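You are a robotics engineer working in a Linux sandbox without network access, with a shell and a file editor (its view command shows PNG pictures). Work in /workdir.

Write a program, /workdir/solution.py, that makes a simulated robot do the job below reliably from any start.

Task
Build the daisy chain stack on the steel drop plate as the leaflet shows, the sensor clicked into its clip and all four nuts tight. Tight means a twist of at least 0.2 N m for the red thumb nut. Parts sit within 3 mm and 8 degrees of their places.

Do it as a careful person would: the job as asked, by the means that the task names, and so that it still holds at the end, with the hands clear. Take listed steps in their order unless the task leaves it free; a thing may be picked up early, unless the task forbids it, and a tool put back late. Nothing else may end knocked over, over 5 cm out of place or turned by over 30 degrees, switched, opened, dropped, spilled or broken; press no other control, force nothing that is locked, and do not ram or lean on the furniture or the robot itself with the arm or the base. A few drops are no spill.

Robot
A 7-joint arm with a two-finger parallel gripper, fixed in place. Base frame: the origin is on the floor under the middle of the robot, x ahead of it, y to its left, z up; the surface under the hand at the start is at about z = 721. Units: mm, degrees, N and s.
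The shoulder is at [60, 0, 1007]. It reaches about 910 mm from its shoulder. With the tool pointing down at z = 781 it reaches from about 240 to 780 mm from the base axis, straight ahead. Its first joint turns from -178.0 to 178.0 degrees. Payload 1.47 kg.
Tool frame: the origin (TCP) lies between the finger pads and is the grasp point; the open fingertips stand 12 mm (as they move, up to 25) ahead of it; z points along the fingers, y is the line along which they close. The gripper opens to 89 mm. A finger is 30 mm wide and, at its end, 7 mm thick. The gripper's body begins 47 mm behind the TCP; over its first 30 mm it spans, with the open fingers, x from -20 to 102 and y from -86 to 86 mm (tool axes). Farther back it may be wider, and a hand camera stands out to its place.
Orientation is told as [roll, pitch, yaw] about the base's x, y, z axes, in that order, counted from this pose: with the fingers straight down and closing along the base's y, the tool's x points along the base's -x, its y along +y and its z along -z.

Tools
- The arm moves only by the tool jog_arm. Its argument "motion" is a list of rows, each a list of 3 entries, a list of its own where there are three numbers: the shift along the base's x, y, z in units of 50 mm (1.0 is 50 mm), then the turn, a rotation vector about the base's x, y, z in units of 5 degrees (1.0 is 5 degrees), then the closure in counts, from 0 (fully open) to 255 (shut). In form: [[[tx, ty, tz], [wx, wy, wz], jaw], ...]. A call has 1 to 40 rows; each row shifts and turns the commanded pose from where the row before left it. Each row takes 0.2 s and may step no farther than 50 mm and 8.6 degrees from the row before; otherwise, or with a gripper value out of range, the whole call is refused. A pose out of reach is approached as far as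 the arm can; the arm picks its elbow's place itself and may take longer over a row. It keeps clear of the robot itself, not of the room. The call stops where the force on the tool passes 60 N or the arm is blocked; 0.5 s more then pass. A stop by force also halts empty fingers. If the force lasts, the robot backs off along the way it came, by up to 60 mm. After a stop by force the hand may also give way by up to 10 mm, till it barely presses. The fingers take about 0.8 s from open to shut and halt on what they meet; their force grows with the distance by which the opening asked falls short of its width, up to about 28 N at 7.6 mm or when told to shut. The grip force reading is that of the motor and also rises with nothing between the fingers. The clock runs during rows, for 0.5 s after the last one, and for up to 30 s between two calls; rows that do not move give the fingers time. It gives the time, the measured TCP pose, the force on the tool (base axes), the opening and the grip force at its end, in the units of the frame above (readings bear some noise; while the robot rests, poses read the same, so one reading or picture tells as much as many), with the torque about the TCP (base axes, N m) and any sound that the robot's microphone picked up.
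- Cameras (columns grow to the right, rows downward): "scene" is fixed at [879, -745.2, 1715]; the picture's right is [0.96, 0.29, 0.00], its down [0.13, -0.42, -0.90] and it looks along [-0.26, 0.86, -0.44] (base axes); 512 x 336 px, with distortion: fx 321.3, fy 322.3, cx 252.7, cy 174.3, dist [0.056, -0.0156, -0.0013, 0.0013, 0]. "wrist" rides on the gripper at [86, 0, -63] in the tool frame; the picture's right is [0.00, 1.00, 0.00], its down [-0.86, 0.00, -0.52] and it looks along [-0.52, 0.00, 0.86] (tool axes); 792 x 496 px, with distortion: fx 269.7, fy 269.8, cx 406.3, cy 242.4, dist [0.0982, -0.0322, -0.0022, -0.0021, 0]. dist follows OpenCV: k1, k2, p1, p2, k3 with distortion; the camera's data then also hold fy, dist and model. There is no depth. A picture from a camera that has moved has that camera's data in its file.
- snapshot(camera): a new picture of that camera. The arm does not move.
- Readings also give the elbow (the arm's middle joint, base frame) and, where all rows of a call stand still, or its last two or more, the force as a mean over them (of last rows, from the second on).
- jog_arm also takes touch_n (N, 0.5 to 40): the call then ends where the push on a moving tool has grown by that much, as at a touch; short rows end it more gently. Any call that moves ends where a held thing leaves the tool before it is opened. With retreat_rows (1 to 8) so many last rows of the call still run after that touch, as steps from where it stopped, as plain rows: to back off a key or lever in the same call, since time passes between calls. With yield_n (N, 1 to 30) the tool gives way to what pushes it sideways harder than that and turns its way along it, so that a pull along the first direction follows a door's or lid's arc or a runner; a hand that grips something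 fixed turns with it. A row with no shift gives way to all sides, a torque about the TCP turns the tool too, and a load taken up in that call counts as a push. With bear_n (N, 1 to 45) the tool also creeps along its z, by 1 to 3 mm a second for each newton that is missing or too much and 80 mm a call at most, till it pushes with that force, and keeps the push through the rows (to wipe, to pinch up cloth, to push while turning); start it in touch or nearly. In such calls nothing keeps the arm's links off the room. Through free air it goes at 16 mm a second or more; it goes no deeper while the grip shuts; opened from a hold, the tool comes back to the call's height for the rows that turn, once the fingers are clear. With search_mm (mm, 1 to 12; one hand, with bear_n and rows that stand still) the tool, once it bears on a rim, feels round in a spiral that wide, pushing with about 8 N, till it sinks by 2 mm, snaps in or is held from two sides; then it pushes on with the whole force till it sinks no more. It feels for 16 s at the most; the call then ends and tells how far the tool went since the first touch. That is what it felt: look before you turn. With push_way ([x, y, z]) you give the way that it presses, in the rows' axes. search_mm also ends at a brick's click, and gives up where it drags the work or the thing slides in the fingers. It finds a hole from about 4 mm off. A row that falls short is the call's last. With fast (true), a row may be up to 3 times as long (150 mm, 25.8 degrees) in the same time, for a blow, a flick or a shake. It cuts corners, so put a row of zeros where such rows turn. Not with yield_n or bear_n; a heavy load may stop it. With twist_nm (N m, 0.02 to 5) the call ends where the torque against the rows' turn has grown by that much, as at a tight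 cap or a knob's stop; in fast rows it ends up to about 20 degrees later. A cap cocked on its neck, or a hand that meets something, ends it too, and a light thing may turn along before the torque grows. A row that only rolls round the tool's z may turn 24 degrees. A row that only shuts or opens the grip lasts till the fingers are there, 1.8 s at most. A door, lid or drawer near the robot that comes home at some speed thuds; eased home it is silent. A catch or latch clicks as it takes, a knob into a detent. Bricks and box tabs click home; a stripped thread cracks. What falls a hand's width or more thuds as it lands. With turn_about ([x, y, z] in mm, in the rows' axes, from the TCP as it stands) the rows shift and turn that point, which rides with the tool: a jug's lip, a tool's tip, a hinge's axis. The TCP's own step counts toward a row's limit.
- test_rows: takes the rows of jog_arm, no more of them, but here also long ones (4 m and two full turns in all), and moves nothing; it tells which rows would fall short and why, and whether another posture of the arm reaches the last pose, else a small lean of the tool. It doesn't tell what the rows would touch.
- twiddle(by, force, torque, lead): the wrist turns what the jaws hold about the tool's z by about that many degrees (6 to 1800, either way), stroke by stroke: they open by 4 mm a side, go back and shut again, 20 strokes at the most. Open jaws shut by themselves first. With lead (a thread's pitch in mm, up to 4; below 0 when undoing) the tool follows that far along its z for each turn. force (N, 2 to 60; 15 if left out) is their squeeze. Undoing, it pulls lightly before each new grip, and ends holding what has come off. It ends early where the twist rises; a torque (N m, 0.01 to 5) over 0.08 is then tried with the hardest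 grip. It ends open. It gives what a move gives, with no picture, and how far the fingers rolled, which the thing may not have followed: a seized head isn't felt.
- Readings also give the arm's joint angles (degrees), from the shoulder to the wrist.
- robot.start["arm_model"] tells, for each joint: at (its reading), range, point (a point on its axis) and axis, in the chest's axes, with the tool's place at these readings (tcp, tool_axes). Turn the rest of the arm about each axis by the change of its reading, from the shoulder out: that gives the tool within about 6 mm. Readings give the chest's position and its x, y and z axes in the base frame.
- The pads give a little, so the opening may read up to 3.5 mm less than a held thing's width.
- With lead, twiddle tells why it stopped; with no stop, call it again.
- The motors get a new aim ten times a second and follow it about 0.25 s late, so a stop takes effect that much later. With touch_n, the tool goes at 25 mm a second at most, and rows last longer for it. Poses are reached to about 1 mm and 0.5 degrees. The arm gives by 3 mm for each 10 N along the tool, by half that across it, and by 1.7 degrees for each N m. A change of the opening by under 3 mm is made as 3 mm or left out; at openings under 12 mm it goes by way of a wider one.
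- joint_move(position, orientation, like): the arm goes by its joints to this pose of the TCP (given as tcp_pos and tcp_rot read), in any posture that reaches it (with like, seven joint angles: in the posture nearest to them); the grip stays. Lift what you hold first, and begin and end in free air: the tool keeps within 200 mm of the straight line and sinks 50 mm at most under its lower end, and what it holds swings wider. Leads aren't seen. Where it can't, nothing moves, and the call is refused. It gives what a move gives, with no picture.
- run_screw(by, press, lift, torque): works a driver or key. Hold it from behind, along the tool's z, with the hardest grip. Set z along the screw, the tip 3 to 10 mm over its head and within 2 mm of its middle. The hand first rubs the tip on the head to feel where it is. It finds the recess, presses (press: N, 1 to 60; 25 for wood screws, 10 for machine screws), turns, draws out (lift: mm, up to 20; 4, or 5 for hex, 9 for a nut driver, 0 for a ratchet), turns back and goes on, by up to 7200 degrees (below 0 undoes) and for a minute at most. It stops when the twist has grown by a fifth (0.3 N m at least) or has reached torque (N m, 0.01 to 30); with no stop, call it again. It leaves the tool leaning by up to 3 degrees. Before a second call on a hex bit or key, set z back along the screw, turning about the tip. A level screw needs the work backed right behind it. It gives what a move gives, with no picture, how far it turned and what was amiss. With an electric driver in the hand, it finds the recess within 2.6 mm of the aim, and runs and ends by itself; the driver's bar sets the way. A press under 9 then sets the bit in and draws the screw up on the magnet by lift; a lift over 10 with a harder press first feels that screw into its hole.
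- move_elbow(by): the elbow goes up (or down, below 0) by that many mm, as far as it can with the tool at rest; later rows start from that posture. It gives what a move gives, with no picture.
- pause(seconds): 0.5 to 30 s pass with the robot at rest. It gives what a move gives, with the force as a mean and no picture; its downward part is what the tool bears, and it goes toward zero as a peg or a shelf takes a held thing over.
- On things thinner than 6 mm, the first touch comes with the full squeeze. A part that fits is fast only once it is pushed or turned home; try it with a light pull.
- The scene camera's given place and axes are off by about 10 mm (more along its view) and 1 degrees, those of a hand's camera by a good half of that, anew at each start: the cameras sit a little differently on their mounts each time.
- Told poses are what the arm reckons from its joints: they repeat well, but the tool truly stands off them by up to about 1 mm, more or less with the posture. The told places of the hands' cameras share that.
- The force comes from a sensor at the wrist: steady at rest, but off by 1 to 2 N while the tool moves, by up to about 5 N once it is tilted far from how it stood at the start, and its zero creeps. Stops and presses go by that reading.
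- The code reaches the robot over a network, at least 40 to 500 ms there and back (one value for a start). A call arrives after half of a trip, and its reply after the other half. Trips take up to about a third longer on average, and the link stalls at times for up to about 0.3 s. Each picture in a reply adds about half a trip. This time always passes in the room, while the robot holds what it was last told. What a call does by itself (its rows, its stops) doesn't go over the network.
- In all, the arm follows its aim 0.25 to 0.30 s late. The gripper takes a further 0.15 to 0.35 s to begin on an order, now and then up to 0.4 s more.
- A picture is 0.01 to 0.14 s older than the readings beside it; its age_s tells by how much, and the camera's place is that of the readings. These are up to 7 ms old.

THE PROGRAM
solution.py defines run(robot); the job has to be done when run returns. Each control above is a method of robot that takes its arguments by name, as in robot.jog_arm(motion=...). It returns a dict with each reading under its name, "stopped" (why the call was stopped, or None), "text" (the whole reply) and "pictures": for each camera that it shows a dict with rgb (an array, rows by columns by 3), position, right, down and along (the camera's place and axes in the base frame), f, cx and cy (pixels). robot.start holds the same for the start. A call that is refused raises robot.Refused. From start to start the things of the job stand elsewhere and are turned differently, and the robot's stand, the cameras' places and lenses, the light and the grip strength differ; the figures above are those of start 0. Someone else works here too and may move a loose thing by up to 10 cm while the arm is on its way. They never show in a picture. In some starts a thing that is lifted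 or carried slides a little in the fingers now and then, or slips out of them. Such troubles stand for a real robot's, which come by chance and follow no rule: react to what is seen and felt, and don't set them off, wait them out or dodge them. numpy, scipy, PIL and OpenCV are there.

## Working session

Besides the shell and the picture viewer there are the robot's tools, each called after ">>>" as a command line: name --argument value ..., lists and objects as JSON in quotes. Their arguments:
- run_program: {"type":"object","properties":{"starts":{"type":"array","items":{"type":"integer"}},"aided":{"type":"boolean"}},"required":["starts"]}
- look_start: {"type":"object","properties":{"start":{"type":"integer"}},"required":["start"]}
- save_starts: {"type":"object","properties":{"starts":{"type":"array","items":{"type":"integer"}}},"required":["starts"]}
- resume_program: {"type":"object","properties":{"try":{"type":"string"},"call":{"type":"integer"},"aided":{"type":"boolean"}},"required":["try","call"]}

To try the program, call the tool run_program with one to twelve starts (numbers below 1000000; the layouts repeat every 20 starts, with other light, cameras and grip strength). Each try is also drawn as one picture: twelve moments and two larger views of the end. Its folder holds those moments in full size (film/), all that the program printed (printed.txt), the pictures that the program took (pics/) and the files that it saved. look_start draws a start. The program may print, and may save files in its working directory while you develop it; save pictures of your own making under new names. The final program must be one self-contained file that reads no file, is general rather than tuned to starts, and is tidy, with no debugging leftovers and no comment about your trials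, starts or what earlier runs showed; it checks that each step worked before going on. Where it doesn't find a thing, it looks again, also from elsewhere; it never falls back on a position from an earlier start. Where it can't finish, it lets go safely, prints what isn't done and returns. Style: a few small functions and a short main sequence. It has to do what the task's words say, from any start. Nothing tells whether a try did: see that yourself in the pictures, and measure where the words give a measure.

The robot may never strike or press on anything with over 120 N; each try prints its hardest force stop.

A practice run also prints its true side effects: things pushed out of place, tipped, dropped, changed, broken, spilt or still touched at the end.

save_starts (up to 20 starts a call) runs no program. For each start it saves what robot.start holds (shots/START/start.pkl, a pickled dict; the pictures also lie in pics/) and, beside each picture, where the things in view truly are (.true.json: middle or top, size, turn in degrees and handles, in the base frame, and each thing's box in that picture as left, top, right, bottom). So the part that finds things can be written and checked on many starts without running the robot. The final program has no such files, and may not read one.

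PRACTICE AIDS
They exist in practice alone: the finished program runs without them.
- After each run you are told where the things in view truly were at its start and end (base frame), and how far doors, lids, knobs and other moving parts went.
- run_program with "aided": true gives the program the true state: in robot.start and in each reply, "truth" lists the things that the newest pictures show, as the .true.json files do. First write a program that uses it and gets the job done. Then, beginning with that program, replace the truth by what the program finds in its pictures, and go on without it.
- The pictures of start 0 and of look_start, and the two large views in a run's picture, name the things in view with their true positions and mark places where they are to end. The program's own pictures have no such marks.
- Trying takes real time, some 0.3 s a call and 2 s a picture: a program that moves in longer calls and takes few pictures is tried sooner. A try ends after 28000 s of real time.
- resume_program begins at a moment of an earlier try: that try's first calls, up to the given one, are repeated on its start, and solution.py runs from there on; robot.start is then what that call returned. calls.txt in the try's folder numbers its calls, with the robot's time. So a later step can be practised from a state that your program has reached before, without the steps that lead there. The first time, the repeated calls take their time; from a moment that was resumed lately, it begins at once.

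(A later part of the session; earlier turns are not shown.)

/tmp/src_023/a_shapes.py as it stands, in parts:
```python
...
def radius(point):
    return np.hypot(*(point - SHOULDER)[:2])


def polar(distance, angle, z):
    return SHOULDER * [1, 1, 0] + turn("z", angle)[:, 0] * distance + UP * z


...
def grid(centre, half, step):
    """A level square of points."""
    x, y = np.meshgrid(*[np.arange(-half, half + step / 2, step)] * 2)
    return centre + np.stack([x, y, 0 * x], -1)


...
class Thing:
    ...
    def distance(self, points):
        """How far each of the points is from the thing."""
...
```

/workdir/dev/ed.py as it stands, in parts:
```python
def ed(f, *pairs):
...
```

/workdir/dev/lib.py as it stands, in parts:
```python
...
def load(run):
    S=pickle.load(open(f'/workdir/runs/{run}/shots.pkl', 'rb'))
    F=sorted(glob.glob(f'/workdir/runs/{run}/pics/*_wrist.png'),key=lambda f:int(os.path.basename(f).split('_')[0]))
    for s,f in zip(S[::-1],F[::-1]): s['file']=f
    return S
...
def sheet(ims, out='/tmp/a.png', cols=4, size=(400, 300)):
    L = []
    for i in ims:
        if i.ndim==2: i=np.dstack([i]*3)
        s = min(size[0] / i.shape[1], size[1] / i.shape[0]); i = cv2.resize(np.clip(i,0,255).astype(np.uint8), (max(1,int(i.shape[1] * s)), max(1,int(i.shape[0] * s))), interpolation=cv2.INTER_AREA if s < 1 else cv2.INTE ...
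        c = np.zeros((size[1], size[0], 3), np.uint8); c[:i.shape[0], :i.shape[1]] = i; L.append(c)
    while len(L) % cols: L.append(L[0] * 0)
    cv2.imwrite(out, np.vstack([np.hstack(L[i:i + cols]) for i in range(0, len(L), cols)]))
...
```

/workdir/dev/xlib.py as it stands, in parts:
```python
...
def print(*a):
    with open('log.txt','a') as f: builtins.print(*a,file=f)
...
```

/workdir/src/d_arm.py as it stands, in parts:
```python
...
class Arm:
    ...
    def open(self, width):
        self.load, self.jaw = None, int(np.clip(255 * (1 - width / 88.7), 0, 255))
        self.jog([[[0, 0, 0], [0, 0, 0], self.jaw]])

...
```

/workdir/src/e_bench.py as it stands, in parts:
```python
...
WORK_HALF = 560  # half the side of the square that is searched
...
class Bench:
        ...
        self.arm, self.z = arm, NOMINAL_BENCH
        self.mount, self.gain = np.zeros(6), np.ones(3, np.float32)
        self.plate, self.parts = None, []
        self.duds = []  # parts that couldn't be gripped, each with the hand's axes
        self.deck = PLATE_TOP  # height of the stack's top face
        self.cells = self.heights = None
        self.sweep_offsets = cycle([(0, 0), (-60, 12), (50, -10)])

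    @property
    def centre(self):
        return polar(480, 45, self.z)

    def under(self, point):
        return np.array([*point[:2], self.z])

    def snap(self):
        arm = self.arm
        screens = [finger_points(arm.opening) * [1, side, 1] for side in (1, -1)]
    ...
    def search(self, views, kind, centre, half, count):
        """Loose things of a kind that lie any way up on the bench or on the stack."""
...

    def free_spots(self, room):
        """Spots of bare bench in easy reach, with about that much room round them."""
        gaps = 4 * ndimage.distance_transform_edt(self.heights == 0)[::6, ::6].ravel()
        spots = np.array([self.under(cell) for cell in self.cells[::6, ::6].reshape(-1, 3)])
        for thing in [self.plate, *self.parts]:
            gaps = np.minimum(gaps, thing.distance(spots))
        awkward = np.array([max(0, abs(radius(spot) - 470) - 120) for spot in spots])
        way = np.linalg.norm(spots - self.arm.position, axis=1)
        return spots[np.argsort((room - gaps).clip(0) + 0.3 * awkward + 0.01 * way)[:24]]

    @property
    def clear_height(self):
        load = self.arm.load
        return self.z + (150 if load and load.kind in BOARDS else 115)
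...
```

View /tmp/a.png

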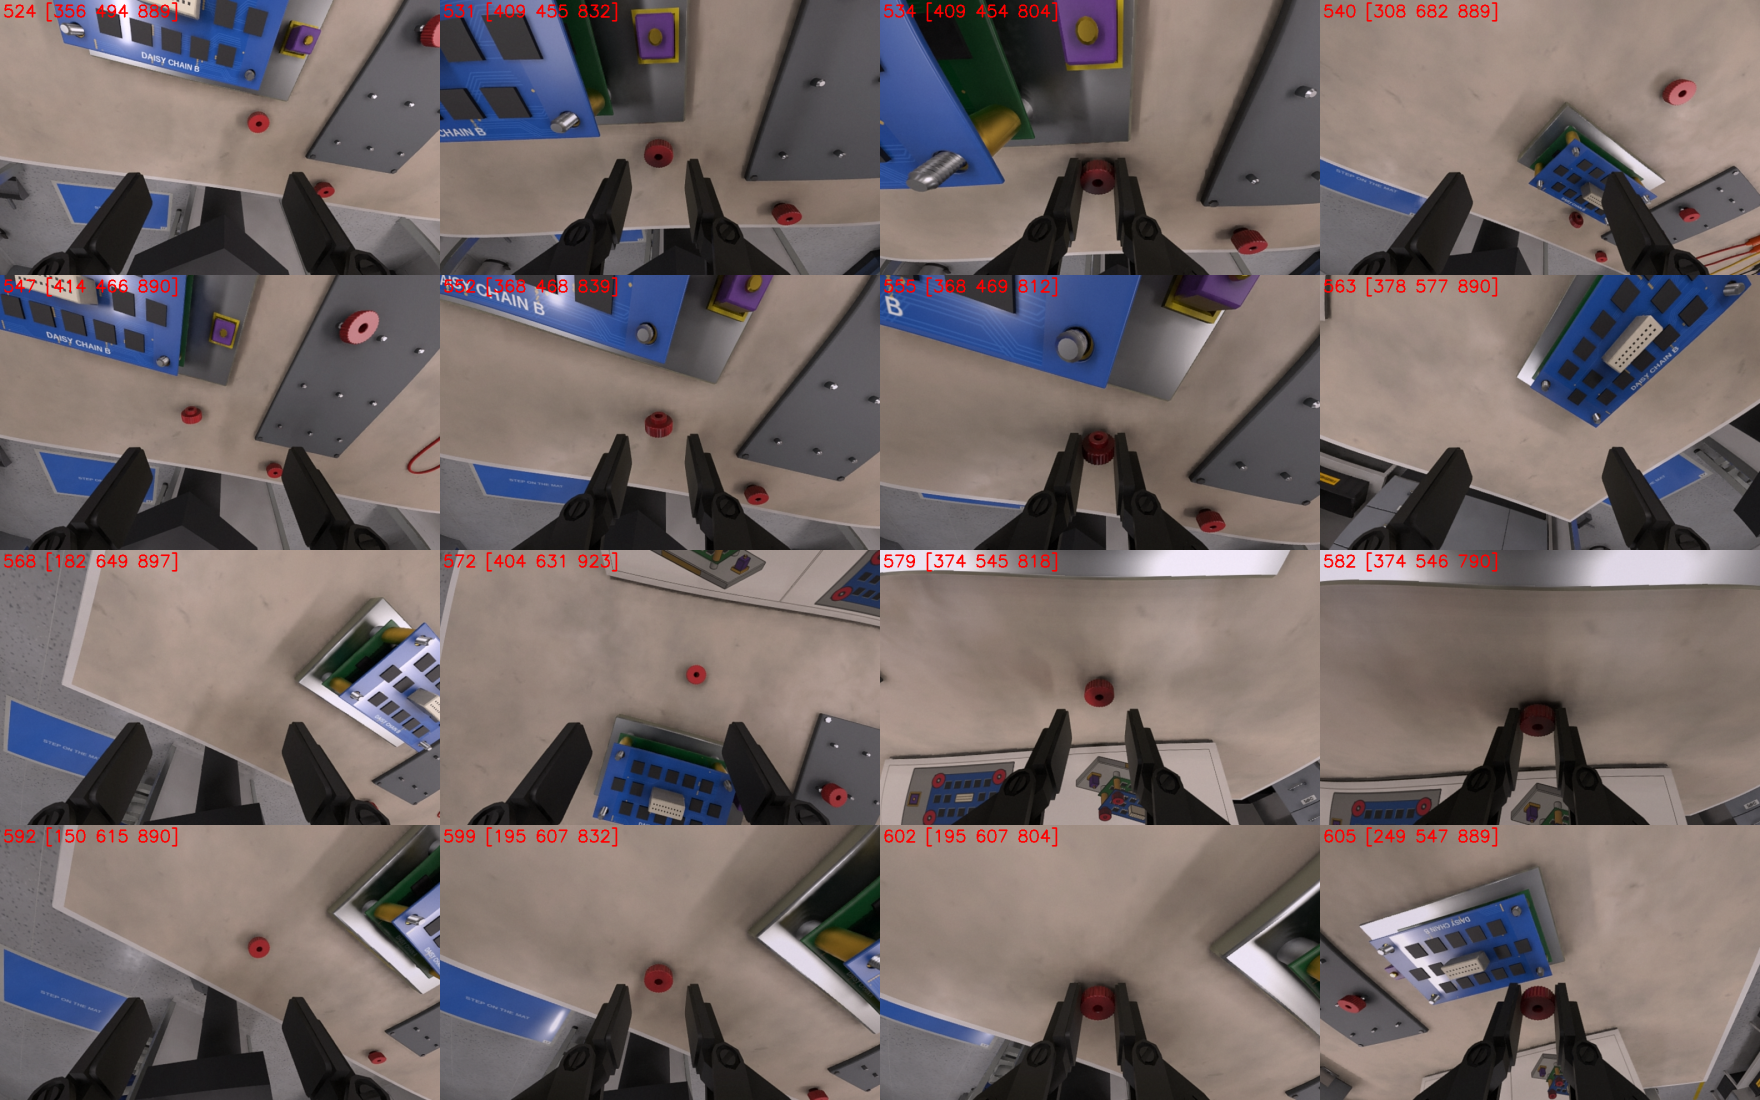

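```bash
cd /workdir && sed -n 1,41p dev/lib.py && cat > /tmp/sl.py <<'EOF'
import re,glob,os,pickle,numpy as np
np.set_printoptions(precision=0,suppress=True,linewidth=200)
out=[]
for d in sorted(glob.glob('/workdir/runs/0[0-2]*')):
    if not os.path.exists(d+'/log.txt') or not os.path.exists(d+'/shots.pkl'): continue
    L=open(d+'/log.txt').read().split('\n'); S=None
    for i,l in enumerate(L):
        if 'MISHAP' in l and 'slipped out' in l:
            inj=any('INJECTED' in x for x in L[i-3:i])
            n=int(l.split()[0]); kind=re.search(r'the (\w+)',l)[1]; kind={'thumb':'nut'}.get(kind,kind)
            m=re.search(r'\[([-\d.]+), ([-\d.]+), ([-\d.]+)\] \[([-\d.]+), ([-\d.]+),',L[i-1])
            if not m: continue
            p=np.array([float(x) for x in m.groups()])
            if S is None:
                try: S=pickle.load(open(d+'/shots.pkl','rb'))
                except Exception: break
            before=[t['centre'] for s in S if n-80<s['n']<n for t in s.get('truth') or [] if kind in t['name'] and 'centre' in t]
            new=[t for s in S if n<s['n']<n+25 for t in s.get('truth') or [] if kind in t['name'] and 'centre' in t and before and np.linalg.norm(np.array(before)-t['centre'],axis=1).min()>3]
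            z=S[-1]['z']
            r=(np.linalg.norm(np.array(new[0]['centre'])[:2]-p[:2]),new[0].get('tilt')) if new else (np.nan,None)
            out.append((inj,kind,r[0]))
            if not inj: print(d.split('/')[-1],n,kind,L[i-1].split()[2][-28:],'h %.0f'%(p[2]-z),'lean',p[3:],'dist %.0f'%r[0],r[1])
for k in set(o[1] for o in out):
    print(k,np.sort([o[2] for o in out if o[0] and o[1]==k]))
EOF
python /tmp/sl.py
```

```text
import sys, pickle, time, glob, os, json
src=''.join(open(f).read() for f in sorted(glob.glob('/workdir/src/*.py')))
exec(compile(src,'/tmp/sol_all.py','exec')); open('/tmp/sol_all.py','w').write(src)
np.set_printoptions(precision=2, suppress=True, linewidth=170)
def load(run):
    S=pickle.load(open(f'/workdir/runs/{run}/shots.pkl', 'rb'))
    F=sorted(glob.glob(f'/workdir/runs/{run}/pics/*_wrist.png'),key=lambda f:int(os.path.basename(f).split('_')[0]))
    for s,f in zip(S[::-1],F[::-1]): s['file']=f
    return S
def truths(S):
    T = {}
    for s in S:
        for t in s['truth'] or []:
            if 'centre' in t: T[t['name'], tuple(t['centre'])] = t
    return list(T.values())
def sheet(ims, out='/tmp/a.png', cols=4, size=(400, 300)):
    L = []
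    for i in ims:
        if i.ndim==2: i=np.dstack([i]*3)
        s = min(size[0] / i.shape[1], size[1] / i.shape[0]); i = cv2.resize(np.clip(i,0,255).astype(np.uint8), (max(1,int(i.shape[1] * s)), max(1,int(i.shape[0] * s))), interpolation=cv2.INTER_AREA if s < 1 else cv2.INTER_CUBIC)
        c = np.zeros((size[1], size[0], 3), np.uint8); c[:i.shape[0], :i.shape[1]] = i; L.append(c)
    while len(L) % cols: L.append(L[0] * 0)
    cv2.imwrite(out, np.vstack([np.hstack(L[i:i + cols]) for i in range(0, len(L), cols)]))
def draw(v, things, sc=4, pad=15, text=''):
    im = cv2.resize(np.clip(v.rgb*v.gain,0,255).astype(np.uint8)[..., ::-1], None, fx=sc, fy=sc, interpolation=cv2.INTER_CUBIC); U = []
    for o in things:
        px=v.edges_of(o)[1]; U.append(px); U.append(v.project(o.middle[None]).clip(0,[791,495]))
        for u in px: cv2.circle(im, tuple(int(a) for a in ((u + .5) * sc - .5) * 16), 14, (255, 255, 0), -1, cv2.LINE_AA, 4)
    if U:
        U = np.vstack(U); a = np.maximum(U.min(0) - pad, 0).astype(int) * sc; b = (U.max(0) + pad).astype(int) * sc
        im=im[a[1]:b[1], a[0]:b[0]].copy()
    if text: cv2.putText(im,text,(2,int(im.shape[1]/16)+2),0,im.shape[1]/450,(0,0,255),max(1,im.shape[1]//250))
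    return im
KN={'short silver spacer':SILVER,'long brass spacer':BRASS,'red thumb nut':NUT,'green daisy chain board':GREEN,'blue daisy chain board':BLUE,'steel drop plate':PLATE,'purple shock sensor':SENSOR}
RUNS=[f'008_start{s}' for s in (1,2,4,5,7,8,9,11,12,13,14,18)]+[f'003_start{s}' for s in (0,3,6,10)]
def rpy(r): return turn('xyz',r)@np.diag([-1.,1,-1])
def mkview(s,m=np.zeros(6),g=1):
    r=s['r']; R=rpy(r['tcp_rot']); F=finger_points(r['grip_width'])
    return View(s['pic'],[(F*[1,k,1])@R.T+r['tcp_pos'] for k in (1,-1)],m,g)
KINDS={k.name:k for k in (SENSOR,SILVER,BRASS,GREEN,BLUE,NUT,PLATE)}
def unpk(p): return p and Thing(replace(KINDS[p[0]],covers=p[3]) if p[3] else KINDS[p[0]],p[1].copy(),p[2].copy())
011_start27 319 silver fetch.pick.rise.move h 115 lean [-0. -0.] dist nan None
015_start43 218 silver fetch.pick.rise.move h 103 lean [0. 0.] dist 6 0
015_start43 273 silver ow_plate.look_at.travel.move h 115 lean [ 0. -0.] dist 42 0
015_start50 523 blue fetch.pick.rise.move h 146 lean [ 0. 40.] dist nan None
016_start38 148 silver ow_plate.look_at.travel.move h 115 lean [0. 0.] dist 64 180
016_start38 680 nut ow_plate.look_at.travel.move h 114 lean [-0. -0.] dist 56 0
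016_start48 86 sensor fetch.set_down.travel.move h 115 lean [0. 4.] dist 74 90
016_start48 186 silver ow_plate.look_at.travel.move h 115 lean [ 0. -0.] dist 133 90
016_start48 545 silver fetch.pick.rise.move h 114 lean [-0.  0.] dist nan None
016_start60 534 nut fetch.pick.rise.move h 115 lean [0. 0.] dist 32 90
019_start48 300 silver fetch.set_down.travel.move h 74 lean [-0. 10.] dist 3 0
019_start63 188 sensor ow_plate.look_at.travel.move h 115 lean [0. 0.] dist 58 90
019_start63 283 sensor ow_plate.look_at.travel.move h 115 lean [-0. -0.] dist 29 0
019_start63 372 silver fetch.set_down.travel.move h 115 lean [  0. -10.] dist 119 90
019_start63 400 silver ow_plate.look_at.travel.move h 115 lean [-0.  0.] dist 58 0
019_start69 85 sensor put_on.line_up.travel.move h 95 lean [-0.  0.] dist 95 96
020_start63 59 sensor fetch.set_down.travel.move h 57 lean [ -0. -25.] dist 11 90
020_start71 194 silver ow_plate.look_at.travel.move h 115 lean [0. 0.] dist 39 90
020_start71 493 brass fetch.pick.rise.move h 115 lean [0. 0.] dist 175 0
020_start71 543 brass fetch.pick.rise.move h 114 lean [0. 0.] dist 55 90
020_start71 657 brass fetch.set_down.travel.move h 116 lean [ 0. 12.] dist 85 90
021_start73 253 silver fetch.pick.rise.move h 115 lean [0. 0.] dist 32 0
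021_start73 996 nut ow_plate.look_at.travel.move h 115 lean [ 0. -0.] dist 24 0
021_start75 401 brass ow_plate.look_at.travel.move h 115 lean [0. 0.] dist 40 90
021_start76 462 brass ow_plate.look_at.travel.move h 115 lean [0. 0.] dist 16 90
021_start79 384 brass ow_plate.look_at.travel.move h 115 lean [0. 0.] dist 75 0
021_start80 81 sensor put_on.line_up.travel.move h 72 lean [-0.  0.] dist 46 90
021_start80 390 green recover.set_down.travel.move h 150 lean [-0. -0.] dist 29 6
021_start80 1046 nut fetch.set_down.travel.move h 115 lean [-0.  6.] dist 60 40
021_start80 1072 nut ow_plate.look_at.travel.move h 115 lean [-0. -0.] dist 12 167
022_start134 56 sensor fetch.pick.rise.move h 115 lean [  0. -25.] dist 27 90
022_start134 247 silver lower_home.feel.move h 62 lean [ 0. -0.] dist 1 0
022_start134 305 green ow_plate.look_at.travel.move h 150 lean [-0. -0.] dist 7 0
022_start134 418 brass fetch.pick.rise.move h 115 lean [0. 0.] dist 66 0
022_start134 459 brass fetch.pick.rise.move h 116 lean [-0.  0.] dist 168 0
022_start84 489 blue ow_plate.look_at.travel.move h 149 lean [-0. -0.] dist 45 0
sensor [  9.  19.  43. 174. 178. 211. 248. 359. 382. 589.  nan]
silver [  0.   0.   0.   1.   1.   1.   1.   2.   2.   3.  24.  75. 102. 144. 152. 155. 169. 230. 321. 331. 417.]
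green [ 79.  85.  95. 122. 124. 238. 251. 251. 253. 254. 254. 258. 260. 260. 262. 265. 271. 282.]
blue [127. 133. 134. 137. 144. 148. 171. 185. 205. 223. 252. 284.  nan]
brass [  0.   1.   1.  77. 121. 194. 200. 204.  nan  nan]
nut [  0.   0.   0.   0.   1.   1.   2.   2.   6. 161. 163. 230. 252. 275. 282. 394.  nan  nan  nan]
```

```bash
cd /workdir && cat > /tmp/fs.py <<'EOF'
exec(open('/workdir/dev/lib.py').read())
ims=[]
for d in sorted(glob.glob('/workdir/runs/02[0-2]*'))[::2]:
    h=cv2.imread(d+'/heights.png',0)[::-1].copy(); H=(h/255.)**2*200
    cells=grid(polar(480,45,721),WORK_HALF,4); bare=H==0
    im=np.dstack([h]*3)
    gaps=4*ndimage.distance_transform_edt(bare)[::6,::6].ravel(); spots=cells[::6,::6].reshape(-1,3)
    edge=cv2.convexHull(np.float32(spots[gaps>0,:2]))
    inland=np.array([cv2.pointPolygonTest(edge,s[:2],True) for s in spots])
    awk=np.array([max(0,abs(radius(s)-470)-120) for s in spots]); way=np.linalg.norm(spots-polar(450,45,800),axis=1)
    px=lambda p:tuple(int(a) for a in (p[:2]-cells[0,0,:2])/4)
    cv2.polylines(im,[np.array([px(p[0]) for p in edge])],True,(0,255,0))
    c=(45-gaps).clip(0)+.3*awk+.01*way
    for s in spots[np.argsort(c)[:24]]: cv2.circle(im,px(s),2,(0,0,255),-1)
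    for s in spots[np.argsort(c+.1*(130-inland).clip(0))[:24]]: cv2.circle(im,px(s),1,(255,255,0),-1)
    ims.append(im[::-1])
sheet(ims,cols=4,size=(420,420))
EOF
python /tmp/fs.py
```

```text
(no output)
```

View /tmp/a.png

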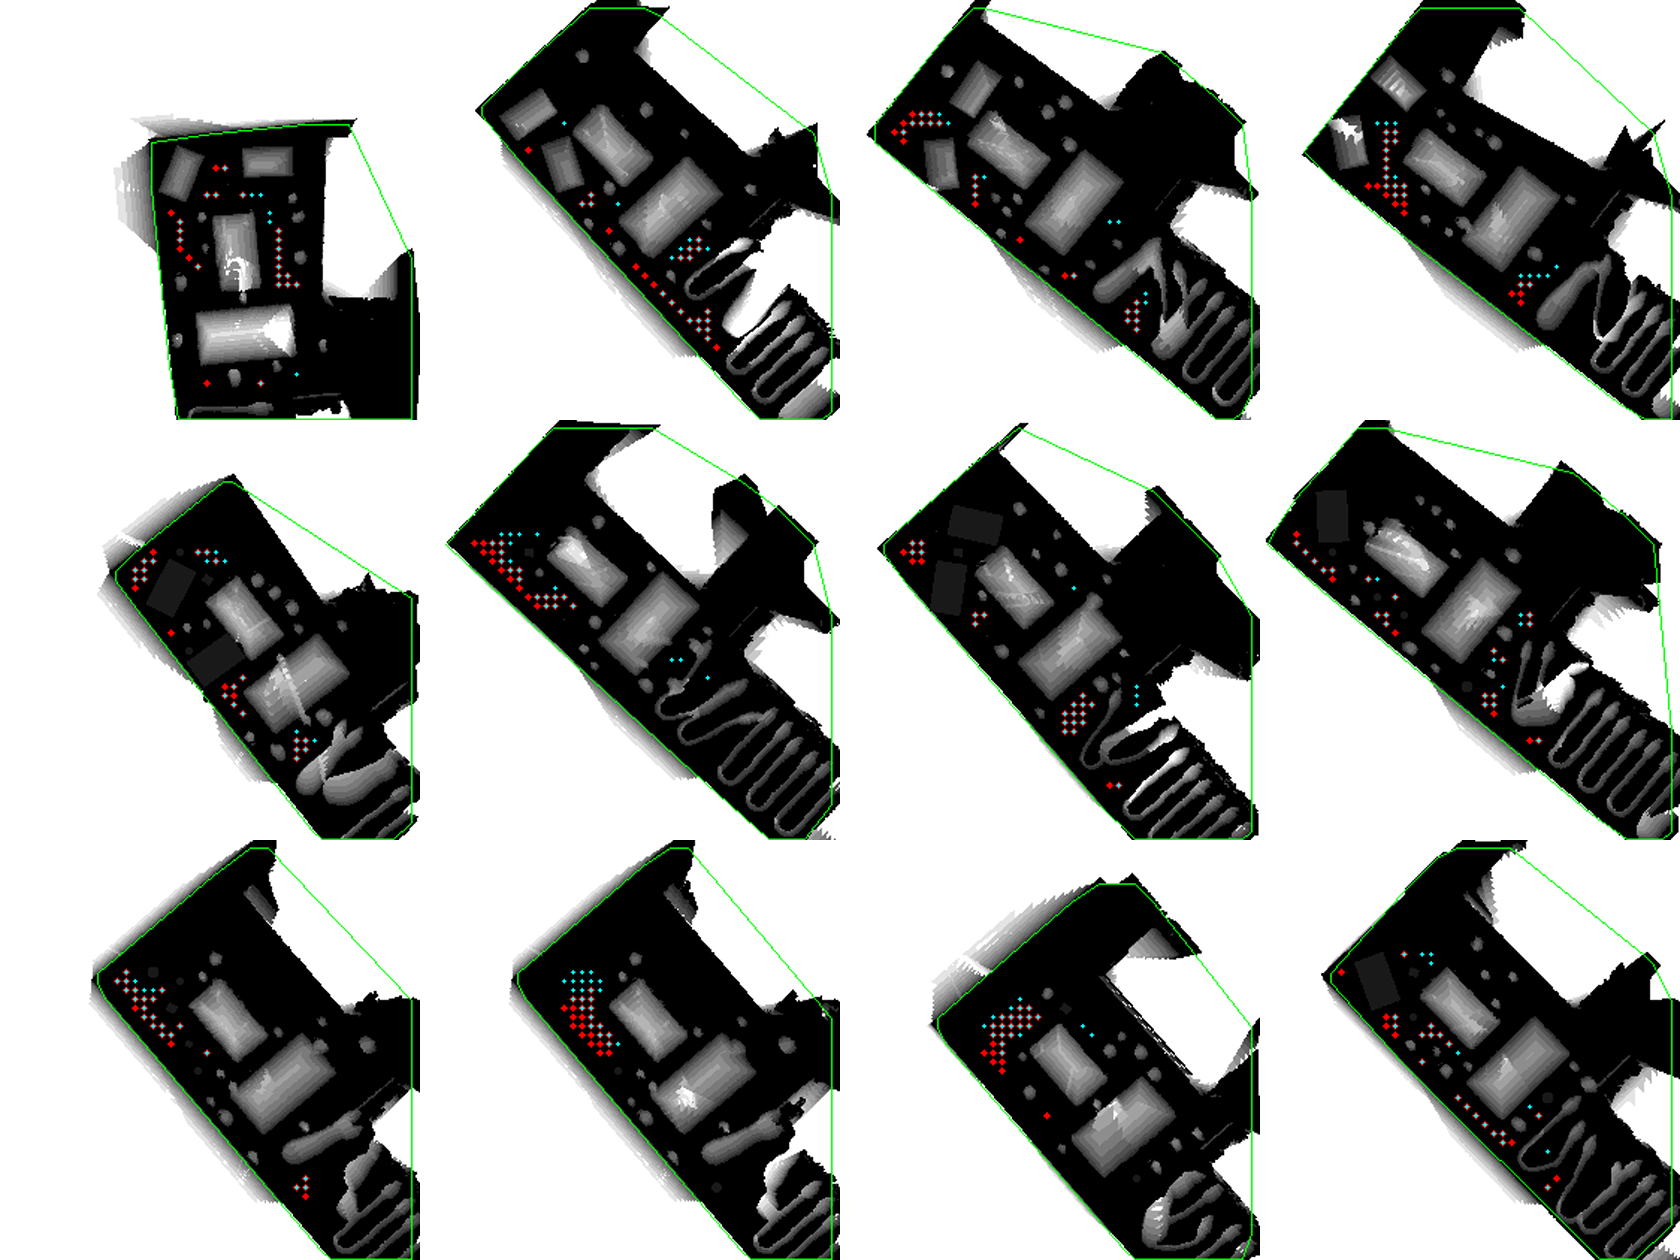

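```bash
cd /workdir && cat > /tmp/e21.py <<'EOF'
exec(open('dev/ed.py').read())
ed('src/e_bench.py',
('    def free_spots(self, room):','    @property\n    def clear_height'),
'''    def free_spots(self, room):
        """Spots of bare bench, in easy reach and off its edge, with about that much room."""
        gaps = 4 * ndimage.distance_transform_edt(self.heights == 0)[::6, ::6].ravel()
        spots = np.array([self.under(cell) for cell in self.cells[::6, ::6].reshape(-1, 3)])
        edge = cv2.convexHull(np.float32(spots[gaps > 0, :2]))
        for thing in [self.plate, *self.parts]:
            gaps = np.minimum(gaps, thing.distance(spots))
        awkward = [0.3 * max(0, abs(radius(spot) - 470) - 120)
                   + 0.1 * max(0, 140 - cv2.pointPolygonTest(edge, spot[:2], True))
                   + 0.01 * np.linalg.norm(spot - self.arm.position) for spot in spots]
        return spots[np.argsort((room - gaps).clip(0) + awkward)[:24]]

''')
EOF
python /tmp/e21.py && sed -i 's/^_CAP, _CHECK.*/_CAP, _CHECK, _DROP, _CALM, _STEPS = 3200, False, 0.08, 0.4, None; _BIAS = {NUT: 1.5, SILVER: .7, BRASS: .7, SENSOR: .5, GREEN: .5, BLUE: .5}/' dev/hook.py && sh dev/mk.sh
```

```text
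(no output)
```

>>> run_program --starts '[209,200,90,91,92,93,95,96,97,99]' --aided true

```text
start 209: the program ran to its end; ended at 1537 s after 862 calls; force stops 0; side effects: none; picture: runs/024_start209/film.png
truly, at the start (base frame, mm): short silver spacer middle [425.0, 554.0, 727.0], turned 14.0 degrees; long brass spacer middle [624.0, 281.0, 733.0], turned -154.0 degrees; short silver spacer middle [479.0, 72.0, 727.0], turned 169.0 degrees; long brass spacer middle [677.0, 280.0, 733.0], turned -44.0 degrees; short silver spacer middle [146.0, 398.0, 727.0], turned 48.0 degrees; long brass spacer middle [629.0, 399.0, 733.0], turned 125.0 degrees; short silver spacer middle [46.0, 550.0, 727.0], turned -130.0 degrees; long brass spacer middle [398.0, 147.0, 733.0], turned 100.0 degrees; green daisy chain board middle [262.0, 335.0, 729.0], turned -45.0 degrees; blue daisy chain board middle [193.0, 636.0, 729.0], turned -44.0 degrees; red thumb nut middle [383.0, 597.0, 728.0], turned -30.0 degrees; red thumb nut middle [662.0, 473.0, 728.0], turned 133.0 degrees; red thumb nut middle [311.0, 602.0, 728.0], turned -132.0 degrees; red thumb nut middle [452.0, 493.0, 728.0], turned 179.0 degrees; purple shock sensor middle [116.0, 525.0, 729.0], turned -156.0 degrees; steel drop plate middle [315.0, 463.0, 751.0], turned -45.0 degrees
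truly, at the end (base frame, mm): green daisy chain board middle [304.0, 475.0, 755.0], turned -46.0 degrees; blue daisy chain board middle [303.0, 476.0, 780.0], turned -46.0 degrees; red thumb nut middle [245.0, 496.0, 781.0], turned -89.0 degrees; red thumb nut middle [322.0, 415.0, 781.0], turned -108.0 degrees; red thumb nut middle [287.0, 536.0, 781.0], turned 140.0 degrees; red thumb nut middle [364.0, 455.0, 781.0], turned -129.0 degrees; purple shock sensor middle [370.0, 407.0, 747.0], turned -46.0 degrees; steel drop plate middle [315.0, 464.0, 751.0], turned -46.0 degrees; red banana plug middle [593.0, 219.0, 727.0], turned -54.0 degrees; red test lead middle [515.0, 113.0, 723.0]; daisy chain stack leaflet middle [540.0, 701.0, 853.0], turned -46.0 degrees

start 200: the program ran to its end; ended at 2249 s after 1263 calls; force stops 0; side effects: none; picture: runs/024_start200/film.png
truly, at the start (base frame, mm): short silver spacer middle [575.0, 107.0, 727.0], turned 97.0 degrees; long brass spacer middle [501.0, 48.0, 733.0], turned -11.0 degrees; short silver spacer middle [384.0, 263.0, 727.0], turned -134.0 degrees; long brass spacer middle [672.0, 185.0, 733.0], turned 96.0 degrees; short silver spacer middle [521.0, 422.0, 727.0], turned 19.0 degrees; long brass spacer middle [669.0, 334.0, 733.0], turned 76.0 degrees; short silver spacer middle [505.0, 367.0, 727.0], turned 122.0 degrees; long brass spacer middle [390.0, 141.0, 733.0], turned -80.0 degrees; green daisy chain board middle [160.0, 468.0, 729.0], turned -82.0 degrees; blue daisy chain board middle [278.0, 623.0, 729.0], turned 11.0 degrees; red thumb nut middle [523.0, 319.0, 735.0], turned 55.0 degrees; red thumb nut middle [264.0, 258.0, 729.0], turned -124.0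 degrees; red thumb nut middle [336.0, 230.0, 729.0], turned 4.0 degrees; red thumb nut middle [568.0, 243.0, 735.0], turned -75.0 degrees; purple shock sensor middle [404.0, 525.0, 729.0], turned -177.0 degrees; steel drop plate middle [360.0, 387.0, 751.0], turned -43.0 degrees
truly, at the end (base frame, mm): green daisy chain board middle [349.0, 397.0, 755.0], turned -45.0 degrees; blue daisy chain board middle [349.0, 398.0, 781.0], turned -44.0 degrees; red thumb nut middle [369.0, 337.0, 782.0], turned -165.0 degrees; red thumb nut middle [410.0, 379.0, 782.0], turned -9.0 degrees; red thumb nut middle [329.0, 457.0, 782.0], turned -133.0 degrees; red thumb nut middle [289.0, 415.0, 782.0], turned -73.0 degrees; purple shock sensor middle [418.0, 331.0, 747.0], turned 136.0 degrees; steel drop plate middle [361.0, 386.0, 751.0], turned -44.0 degrees; daisy chain stack leaflet middle [587.0, 606.0, 854.0], turned -45.0 degrees; red test lead middle [621.0, 44.0, 724.0]

start 90: the program ran to its end; ended at 1907 s after 1053 calls; force stops 0; side effects: ds nut on the floor; picture: runs/024_start90/film.png
truly, at the start (base frame, mm): short silver spacer middle [488.0, 596.0, 718.0], turned 85.0 degrees; long brass spacer middle [347.0, 267.0, 724.0], turned -46.0 degrees; short silver spacer middle [283.0, 419.0, 718.0], turned -164.0 degrees; long brass spacer middle [530.0, 261.0, 730.0], turned 28.0 degrees; short silver spacer middle [371.0, 195.0, 718.0], turned 82.0 degrees; long brass spacer middle [571.0, 408.0, 724.0], turned 174.0 degrees; short silver spacer middle [520.0, 482.0, 718.0], turned -174.0 degrees; long brass spacer middle [677.0, 213.0, 724.0], turned 66.0 degrees; green daisy chain board middle [168.0, 515.0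, 720.0], turned -65.0 degrees; blue daisy chain board middle [379.0, 726.0, 720.0], turned -162.0 degrees; red thumb nut middle [664.0, 378.0, 719.0], turned 161.0 degrees; red thumb nut middle [481.0, 49.0, 719.0], turned -162.0 degrees; red thumb nut middle [603.0, 309.0, 725.0], turned 91.0 degrees; red thumb nut middle [467.0, 285.0, 720.0], turned -15.0 degrees; purple shock sensor middle [465.0, 546.0, 720.0], turned 47.0 degrees; red test lead middle [597.0, 33.0, 714.0]
truly, at the end (base frame, mm): short silver spacer middle [347.0, 467.0, 732.0], turned -53.0 degrees; short silver spacer middle [393.0, 503.0, 732.0], turned -170.0 degrees; long brass spacer middle [347.0, 467.0, 751.0], turned 73.0 degrees; short silver spacer middle [416.0, 379.0, 732.0], turned 96.0 degrees; long brass spacer middle [393.0, 504.0, 751.0], turned -17.0 degrees; long brass spacer middle [416.0, 379.0, 751.0], turned -58.0 degrees; green daisy chain board middle [405.0, 441.0, 746.0], turned -53.0 degrees; blue daisy chain board middle [405.0, 441.0, 772.0], turned -53.0 degrees; red thumb nut middle [347.0, 468.0, 772.0], turned 4.0 degrees; red thumb nut middle [462.0, 415.0, 772.0], turned -126.0 degrees; red thumb nut middle [393.0, 503.0, 772.0], turned -143.0 degrees; purple shock sensor middle [463.0, 366.0, 738.0], turned -51.0 degrees
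Stopped: no loose thumb nut was found. Not fitted: thumb nut

start 91: the program ran to its end; ended at 1211 s after 804 calls; force stops 0; side effects: none; picture: runs/024_start91/film.png
truly, at the start (base frame, mm): short silver spacer middle [671.0, 365.0, 720.0], turned -143.0 degrees; long brass spacer middle [280.0, 398.0, 726.0], turned 161.0 degrees; short silver spacer middle [426.0, 547.0, 720.0], turned 50.0 degrees; long brass spacer middle [281.0, 316.0, 726.0], turned 127.0 degrees; short silver spacer middle [321.0, 600.0, 720.0], turned -35.0 degrees; long brass spacer middle [482.0, 298.0, 732.0], turned 88.0 degrees; short silver spacer middle [350.0, 559.0, 720.0], turned -129.0 degrees; long brass spacer middle [344.0, 280.0, 726.0], turned -37.0 degrees; green daisy chain board middle [77.0, 520.0, 722.0], turned -79.0 degrees; blue daisy chain board middle [209.0, 678.0, 722.0], turned -44.0 degrees; red thumb nut middle [384.0, 305.0, 721.0], turned -28.0 degrees; red thumb nut middle [578.0, 222.0, 721.0], turned -94.0 degrees; red thumb nut middle [467.0, 520.0, 721.0], turned -116.0 degrees; red thumb nut middle [548.0, 390.0, 727.0], turned -57.0 degrees; purple shock sensor middle [341.0, 700.0, 722.0], turned 148.0 degrees; steel drop plate middle [333.0, 454.0, 744.0], turned -38.0 degrees
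truly, at the end (base frame, mm): green daisy chain board middle [320.0, 464.0, 748.0], turned -38.0 degrees; blue daisy chain board middle [320.0, 463.0, 773.0], turned -38.0 degrees; red thumb nut middle [294.0, 521.0, 774.0], turned 91.0 degrees; red thumb nut middle [347.0, 406.0, 774.0], turned 92.0 degrees; red thumb nut middle [382.0, 452.0, 774.0], turned 163.0 degrees; red thumb nut middle [258.0, 475.0, 774.0], turned 28.0 degrees; purple shock sensor middle [395.0, 405.0, 740.0], turned 142.0 degrees; steel drop plate middle [333.0, 454.0, 744.0], turned -38.0 degrees; daisy chain stack leaflet middle [612.0, 638.0, 846.0], turned -30.0 degrees

start 92: the program ran to its end; ended at 1498 s after 834 calls; force stops 0; side effects: none; picture: runs/024_start92/film.png
truly, at the start (base frame, mm): short silver spacer middle [490.0, 483.0, 732.0], turned -163.0 degrees; long brass spacer middle [359.0, 596.0, 738.0], turned -164.0 degrees; short silver spacer middle [374.0, 141.0, 732.0], turned -163.0 degrees; long brass spacer middle [268.0, 354.0, 738.0], turned -11.0 degrees; long brass spacer middle [520.0, 531.0, 738.0], turned -160.0 degrees; short silver spacer middle [288.0, 313.0, 732.0], turned 38.0 degrees; long brass spacer middle [448.0, 341.0, 744.0], turned -145.0 degrees; green daisy chain board middle [285.0, 681.0, 735.0], turned -144.0 degrees; blue daisy chain board middle [133.0, 714.0, 735.0], turned 65.0 degrees; red thumb nut middle [532.0, 232.0, 734.0], turned -151.0 degrees; red thumb nut middle [416.0, 284.0, 740.0], turned 112.0 degrees; red thumb nut middle [413.0, 559.0, 734.0], turned 39.0 degrees; red thumb nut middle [390.0, 222.0, 740.0], turned 154.0 degrees; purple shock sensor middle [406.0, 634.0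, 734.0], turned -175.0 degrees; steel drop plate middle [283.0, 478.0, 757.0], turned -46.0 degrees; red banana plug middle [578.0, 249.0, 732.0], turned -42.0 degrees
truly, at the end (base frame, mm): green daisy chain board middle [271.0, 490.0, 761.0], turned -46.0 degrees; blue daisy chain board middle [271.0, 489.0, 786.0], turned -46.0 degrees; red thumb nut middle [289.0, 429.0, 787.0], turned 51.0 degrees; red thumb nut middle [331.0, 469.0, 787.0], turned -40.0 degrees; red thumb nut middle [254.0, 550.0, 787.0], turned -22.0 degrees; red thumb nut middle [212.0, 509.0, 787.0], turned -90.0 degrees; purple shock sensor middle [337.0, 421.0, 753.0], turned 135.0 degrees; steel drop plate middle [282.0, 478.0, 757.0], turned -46.0 degrees; red banana plug middle [581.0, 251.0, 732.0], turned -46.0 degrees; red test lead middle [517.0, 150.0, 729.0]

start 93: the program ran to its end; ended at 1329 s after 806 calls; force stops 0; side effects: none; picture: runs/024_start93/film.png
truly, at the start (base frame, mm): short silver spacer middle [391.0, 358.0, 735.0], turned -43.0 degrees; long brass spacer middle [588.0, 265.0, 741.0], turned 42.0 degrees; short silver spacer middle [754.0, 351.0, 735.0], turned -85.0 degrees; long brass spacer middle [338.0, 348.0, 741.0], turned -26.0 degrees; short silver spacer middle [630.0, 168.0, 741.0], turned -77.0 degrees; long brass spacer middle [656.0, 100.0, 741.0], turned -142.0 degrees; short silver spacer middle [638.0, 342.0, 735.0], turned 14.0 degrees; long brass spacer middle [507.0, 55.0, 741.0], turned -22.0 degrees; green daisy chain board middle [434.0, 225.0, 737.0], turned 89.0 degrees; blue daisy chain board middle [276.0, 452.0, 737.0], turned 175.0 degrees; red thumb nut middle [526.0, 473.0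, 736.0], turned -59.0 degrees; red thumb nut middle [707.0, 106.0, 736.0], turned -70.0 degrees; red thumb nut middle [582.0, 15.0, 736.0], turned -98.0 degrees; red thumb nut middle [620.0, 400.0, 736.0], turned -6.0 degrees; purple shock sensor middle [572.0, 439.0, 737.0], turned -141.0 degrees
truly, at the end (base frame, mm): green daisy chain board middle [489.0, 384.0, 763.0], turned -60.0 degrees; blue daisy chain board middle [487.0, 385.0, 788.0], turned -61.0 degrees; red thumb nut middle [486.0, 447.0, 789.0], turned -108.0 degrees; red thumb nut middle [435.0, 419.0, 789.0], turned -69.0 degrees; red thumb nut middle [490.0, 321.0, 789.0], turned 44.0 degrees; red thumb nut middle [541.0, 350.0, 789.0], turned -71.0 degrees; purple shock sensor middle [535.0, 302.0, 755.0], turned -59.0 degrees; steel drop plate middle [496.0, 371.0, 759.0], turned -60.0 degrees; red banana plug middle [750.0, 68.0, 735.0], turned -21.0 degrees

start 95: the program ran to its end; ended at 1475 s after 855 calls; force stops 0; side effects: none; picture: runs/024_start95/film.png
truly, at the start (base frame, mm): short silver spacer middle [497.0, 313.0, 741.0], turned -102.0 degrees; long brass spacer middle [464.0, 367.0, 747.0], turned -123.0 degrees; short silver spacer middle [608.0, 336.0, 735.0], turned -69.0 degrees; long brass spacer middle [454.0, 510.0, 741.0], turned -88.0 degrees; short silver spacer middle [157.0, 494.0, 735.0], turned -149.0 degrees; long brass spacer middle [435.0, 248.0, 747.0], turned -20.0 degrees; short silver spacer middle [304.0, 245.0, 735.0], turned -166.0 degrees; long brass spacer middle [276.0, 290.0, 741.0], turned 142.0 degrees; green daisy chain board middle [29.0, 580.0, 737.0], turned -133.0 degrees; blue daisy chain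 board middle [144.0, 666.0, 737.0], turned -31.0 degrees; red thumb nut middle [522.0, 192.0, 736.0], turned -152.0 degrees; red thumb nut middle [443.0, 192.0, 736.0], turned -168.0 degrees; red thumb nut middle [305.0, 362.0, 736.0], turned 35.0 degrees; red thumb nut middle [574.0, 298.0, 736.0], turned -148.0 degrees; purple shock sensor middle [316.0, 629.0, 737.0], turned -108.0 degrees; red test lead middle [541.0, 156.0, 731.0]
truly, at the end (base frame, mm): green daisy chain board middle [275.0, 521.0, 763.0], turned -43.0 degrees; blue daisy chain board middle [274.0, 521.0, 789.0], turned -43.0 degrees; red thumb nut middle [296.0, 461.0, 789.0], turned -11.0 degrees; red thumb nut middle [335.0, 504.0, 789.0], turned 19.0 degrees; red thumb nut middle [253.0, 580.0, 789.0], turned 163.0 degrees; red thumb nut middle [214.0, 538.0, 789.0], turned -168.0 degrees; purple shock sensor middle [344.0, 456.0, 755.0], turned 137.0 degrees; steel drop plate middle [286.0, 510.0, 759.0], turned -43.0 degrees; daisy chain stack leaflet middle [496.0, 663.0, 861.0], turned -43.0 degrees; red banana plug middle [600.0, 283.0, 735.0], turned -31.0 degrees; red test lead middle [540.0, 156.0, 731.0]

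start 96: the program ran to its end; ended at 1664 s after 1071 calls; force stops 0; side effects: none; picture: runs/024_start96/film.png
truly, at the start (base frame, mm): short silver spacer middle [373.0, 588.0, 729.0], turned 29.0 degrees; long brass spacer middle [389.0, 229.0, 741.0], turned 43.0 degrees; short silver spacer middle [142.0, 383.0, 729.0], turned 123.0 degrees; long brass spacer middle [466.0, 281.0, 741.0], turned 53.0 degrees; short silver spacer middle [193.0, 354.0, 729.0], turned 137.0 degrees; long brass spacer middle [492.0, 473.0, 735.0], turned 152.0 degrees; long brass spacer middle [452.0, 397.0, 735.0], turned 70.0 degrees; green daisy chain board middle [161.0, 564.0, 731.0], turned -38.0 degrees; blue daisy chain board middle [254.0, 700.0, 731.0], turned 58.0 degrees; red thumb nut middle [562.0, 391.0, 730.0], turned -14.0 degrees; red thumb nut middle [501.0, 150.0, 730.0], turned 100.0 degrees; red thumb nut middle [199.0, 425.0, 730.0], turned -33.0 degrees; red thumb nut middle [264.0, 354.0, 730.0], turned -135.0 degrees; purple shock sensor middle [82.0, 495.0, 731.0], turned -69.0 degrees; steel drop plate middle [314.0, 435.0, 753.0], turned -48.0 degrees
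truly, at the end (base frame, mm): green daisy chain board middle [302.0, 446.0, 757.0], turned -48.0 degrees; blue daisy chain board middle [302.0, 446.0, 783.0], turned -48.0 degrees; red thumb nut middle [243.0, 467.0, 783.0], turned -123.0 degrees; red thumb nut middle [319.0, 385.0, 783.0], turned -80.0 degrees; red thumb nut middle [362.0, 424.0, 783.0], turned 78.0 degrees; red thumb nut middle [286.0, 506.0, 783.0], turned -2.0 degrees; purple shock sensor middle [366.0, 375.0, 749.0], turned 40.0 degrees; steel drop plate middle [313.0, 434.0, 753.0], turned -48.0 degrees; daisy chain stack leaflet middle [627.0, 612.0, 855.0], turned -51.0 degrees

start 97: the program ran to its end; ended at 1577 s after 868 calls; force stops 0; side effects: none; picture: runs/024_start97/film.png
truly, at the start (base frame, mm): short silver spacer middle [417.0, 593.0, 729.0], turned 138.0 degrees; long brass spacer middle [597.0, 275.0, 735.0], turned -43.0 degrees; short silver spacer middle [374.0, 116.0, 729.0], turned 73.0 degrees; long brass spacer middle [417.0, 271.0, 741.0], turned 175.0 degrees; short silver spacer middle [551.0, 474.0, 729.0], turned -24.0 degrees; long brass spacer middle [360.0, 543.0, 735.0], turned 14.0 degrees; short silver spacer middle [577.0, 209.0, 729.0], turned 81.0 degrees; long brass spacer middle [217.0, 434.0, 735.0], turned 105.0 degrees; green daisy chain board middle [63.0, 524.0, 731.0], turned -55.0 degrees; blue daisy chain board middle [183.0, 662.0, 731.0], turned -57.0 degrees; red thumb nut middle [271.0, 283.0, 730.0], turned -46.0 degrees; red thumb nut middle [537.0, 193.0, 730.0], turned -50.0 degrees; red thumb nut middle [427.0, 501.0, 730.0], turned 42.0 degrees; red thumb nut middle [519.0, 417.0, 730.0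], turned 76.0 degrees; purple shock sensor middle [317.0, 665.0, 731.0], turned 134.0 degrees; steel drop plate middle [304.0, 452.0, 753.0], turned -49.0 degrees
truly, at the end (base frame, mm): green daisy chain board middle [295.0, 464.0, 757.0], turned -50.0 degrees; blue daisy chain board middle [295.0, 463.0, 783.0], turned -50.0 degrees; red thumb nut middle [353.0, 439.0, 783.0], turned 76.0 degrees; red thumb nut middle [308.0, 402.0, 783.0], turned 156.0 degrees; red thumb nut middle [282.0, 526.0, 783.0], turned 117.0 degrees; red thumb nut middle [237.0, 489.0, 783.0], turned -118.0 degrees; purple shock sensor middle [356.0, 391.0, 749.0], turned 132.0 degrees; steel drop plate middle [305.0, 452.0, 753.0], turned -50.0 degrees; red banana plug middle [575.0, 154.0, 729.0], turned -22.0 degrees; daisy chain stack leaflet middle [477.0, 737.0, 856.0], turned -46.0 degrees

start 99: the program ran to its end; ended at 1522 s after 777 calls; force stops 0; side effects: none; picture: runs/024_start99/film.png
truly, at the start (base frame, mm): short silver spacer middle [89.0, 502.0, 732.0], turned 87.0 degrees; long brass spacer middle [360.0, 544.0, 738.0], turned 122.0 degrees; short silver spacer middle [310.0, 660.0, 732.0], turned 125.0 degrees; long brass spacer middle [457.0, 222.0, 738.0], turned -4.0 degrees; short silver spacer middle [308.0, 237.0, 732.0], turned -120.0 degrees; long brass spacer middle [93.0, 422.0, 738.0], turned -84.0 degrees; short silver spacer middle [268.0, 686.0, 732.0], turned 42.0 degrees; long brass spacer middle [346.0, 624.0, 738.0], turned 105.0 degrees; green daisy chain board middle [17.0, 672.0, 734.0], turned 135.0 degrees; blue daisy chain board middle [135.0, 750.0, 734.0], turned 148.0 degrees; red thumb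 nut middle [241.0, 292.0, 733.0], turned -176.0 degrees; red thumb nut middle [496.0, 331.0, 733.0], turned -178.0 degrees; red thumb nut middle [516.0, 538.0, 733.0], turned -82.0 degrees; red thumb nut middle [378.0, 374.0, 740.0], turned 97.0 degrees; purple shock sensor middle [132.0, 612.0, 734.0], turned -46.0 degrees; steel drop plate middle [230.0, 533.0, 756.0], turned -40.0 degrees
truly, at the end (base frame, mm): green daisy chain board middle [218.0, 545.0, 760.0], turned -40.0 degrees; blue daisy chain board middle [218.0, 545.0, 785.0], turned -40.0 degrees; red thumb nut middle [280.0, 531.0, 786.0], turned -27.0 degrees; red thumb nut middle [243.0, 487.0, 786.0], turned 29.0 degrees; red thumb nut middle [157.0, 559.0, 786.0], turned -112.0 degrees; red thumb nut middle [194.0, 603.0, 786.0], turned 84.0 degrees; purple shock sensor middle [291.0, 484.0, 752.0], turned -40.0 degrees; steel drop plate middle [231.0, 535.0, 756.0], turned -40.0 degrees; red banana plug middle [553.0, 283.0, 732.0], turned -9.0 degrees
```

```bash
cd /workdir && dev/M 024; python /tmp/sl.py | grep ^024
```

```text
== 024_start200 done at: 270 345 430 472 808 908 955 1042 1090 1218 1273 1462 1613 1907 2243 
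  pick.grasp the silver spacer has moved @156
  pick.plan_grasp.choose it is out of reach @287,325
  locate.look_closely.look_at.travel.move the arm didn't get where it was sent @333
  pick.plan_grasp.choose it is out of reach @368
  INJECTED DROP green @487
  INJECTED DROP thumb @772
  put_on.line_up the thumb nut has slid in the fingers @956
  INJECTED DROP thumb @983,1153
== 024_start209 done at: 213 265 307 353 396 443 581 628 676 801 851 1011 1170 1329 1531 
  pick.grasp the brass spacer has moved @302
== 024_start90 done at: 243 287 341 435 484 684 740 787 833 889 991 1148 1306 1516 
  INJECTED DROP green @278
  lower_home the green board didn't go home @332
  pick.grasp the blue board has moved @515
  INJECTED DROP thumb @837
  locate no loose thumb nut was found @872,902,932,962,992,1022,1052
== 024_start91 done at: 197 238 283 328 399 438 485 518 550 582 624 814 951 1076 1205 
  INJECTED DROP thumb @461
== 024_start92 done at: 198 241 283 333 377 441 484 537 576 664 729 903 1145 1314 1492 
  INJECTED DROP thumb @537,667
== 024_start93 done at: 217 296 332 372 460 511 555 594 625 669 715 880 1041 1183 1323 
  pick.grasp the silver spacer has moved @133
  INJECTED DROP brass @398
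== 024_start95 done at: 262 303 345 391 482 534 588 627 665 707 820 955 1154 1330 1468 
  put_on.line_up the silver spacer has slid in the fingers @246
  put_on.line_up the blue board has slid in the fingers @461
  put_on.line_up the thumb nut has slid in the fingers @600
== 024_start96 done at: 439 478 530 570 610 656 696 742 781 817 945 1112 1295 1511 1658 
  INJECTED DROP sensor @81
  locate no loose sensor was found @116,146
  INJECTED DROP blue @556
  pick.grasp the thumb nut isn't gripped squarely @730
   the thumb nut doesn't show on its seat @935
== 024_start97 done at: 275 337 397 478 529 578 630 672 713 756 902 1058 1230 1408 1571 
  pick.grasp the sensor has moved @52
  INJECTED DROP blue @461
  INJECTED DROP thumb @629
== 024_start99 done at: 207 254 346 441 494 560 610 667 715 762 825 984 1150 1354 1515 
024_start200 58 sensor fetch.set_down.travel.move h 115 lean [  0. -23.] dist 50 90
024_start200 212 silver ow_plate.look_at.travel.move h 115 lean [-0.  0.] dist 39 90
024_start200 577 brass ow_plate.look_at.travel.move h 115 lean [0. 0.] dist 95 90
024_start209 279 brass ow_plate.look_at.travel.move h 115 lean [-0. -0.] dist 65 90
024_start209 767 nut fetch.set_down.travel.move h 116 lean [  0. -30.] dist 45 0
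024_start91 59 sensor fetch.set_down.travel.move h 53 lean [-0. 16.] dist 5 90
024_start95 76 sensor fetch.pick.rise.move h 107 lean [ -0. -25.] dist 5 90
024_start97 217 silver ow_plate.look_at.travel.move h 115 lean [ 0. -0.] dist 71 180
```

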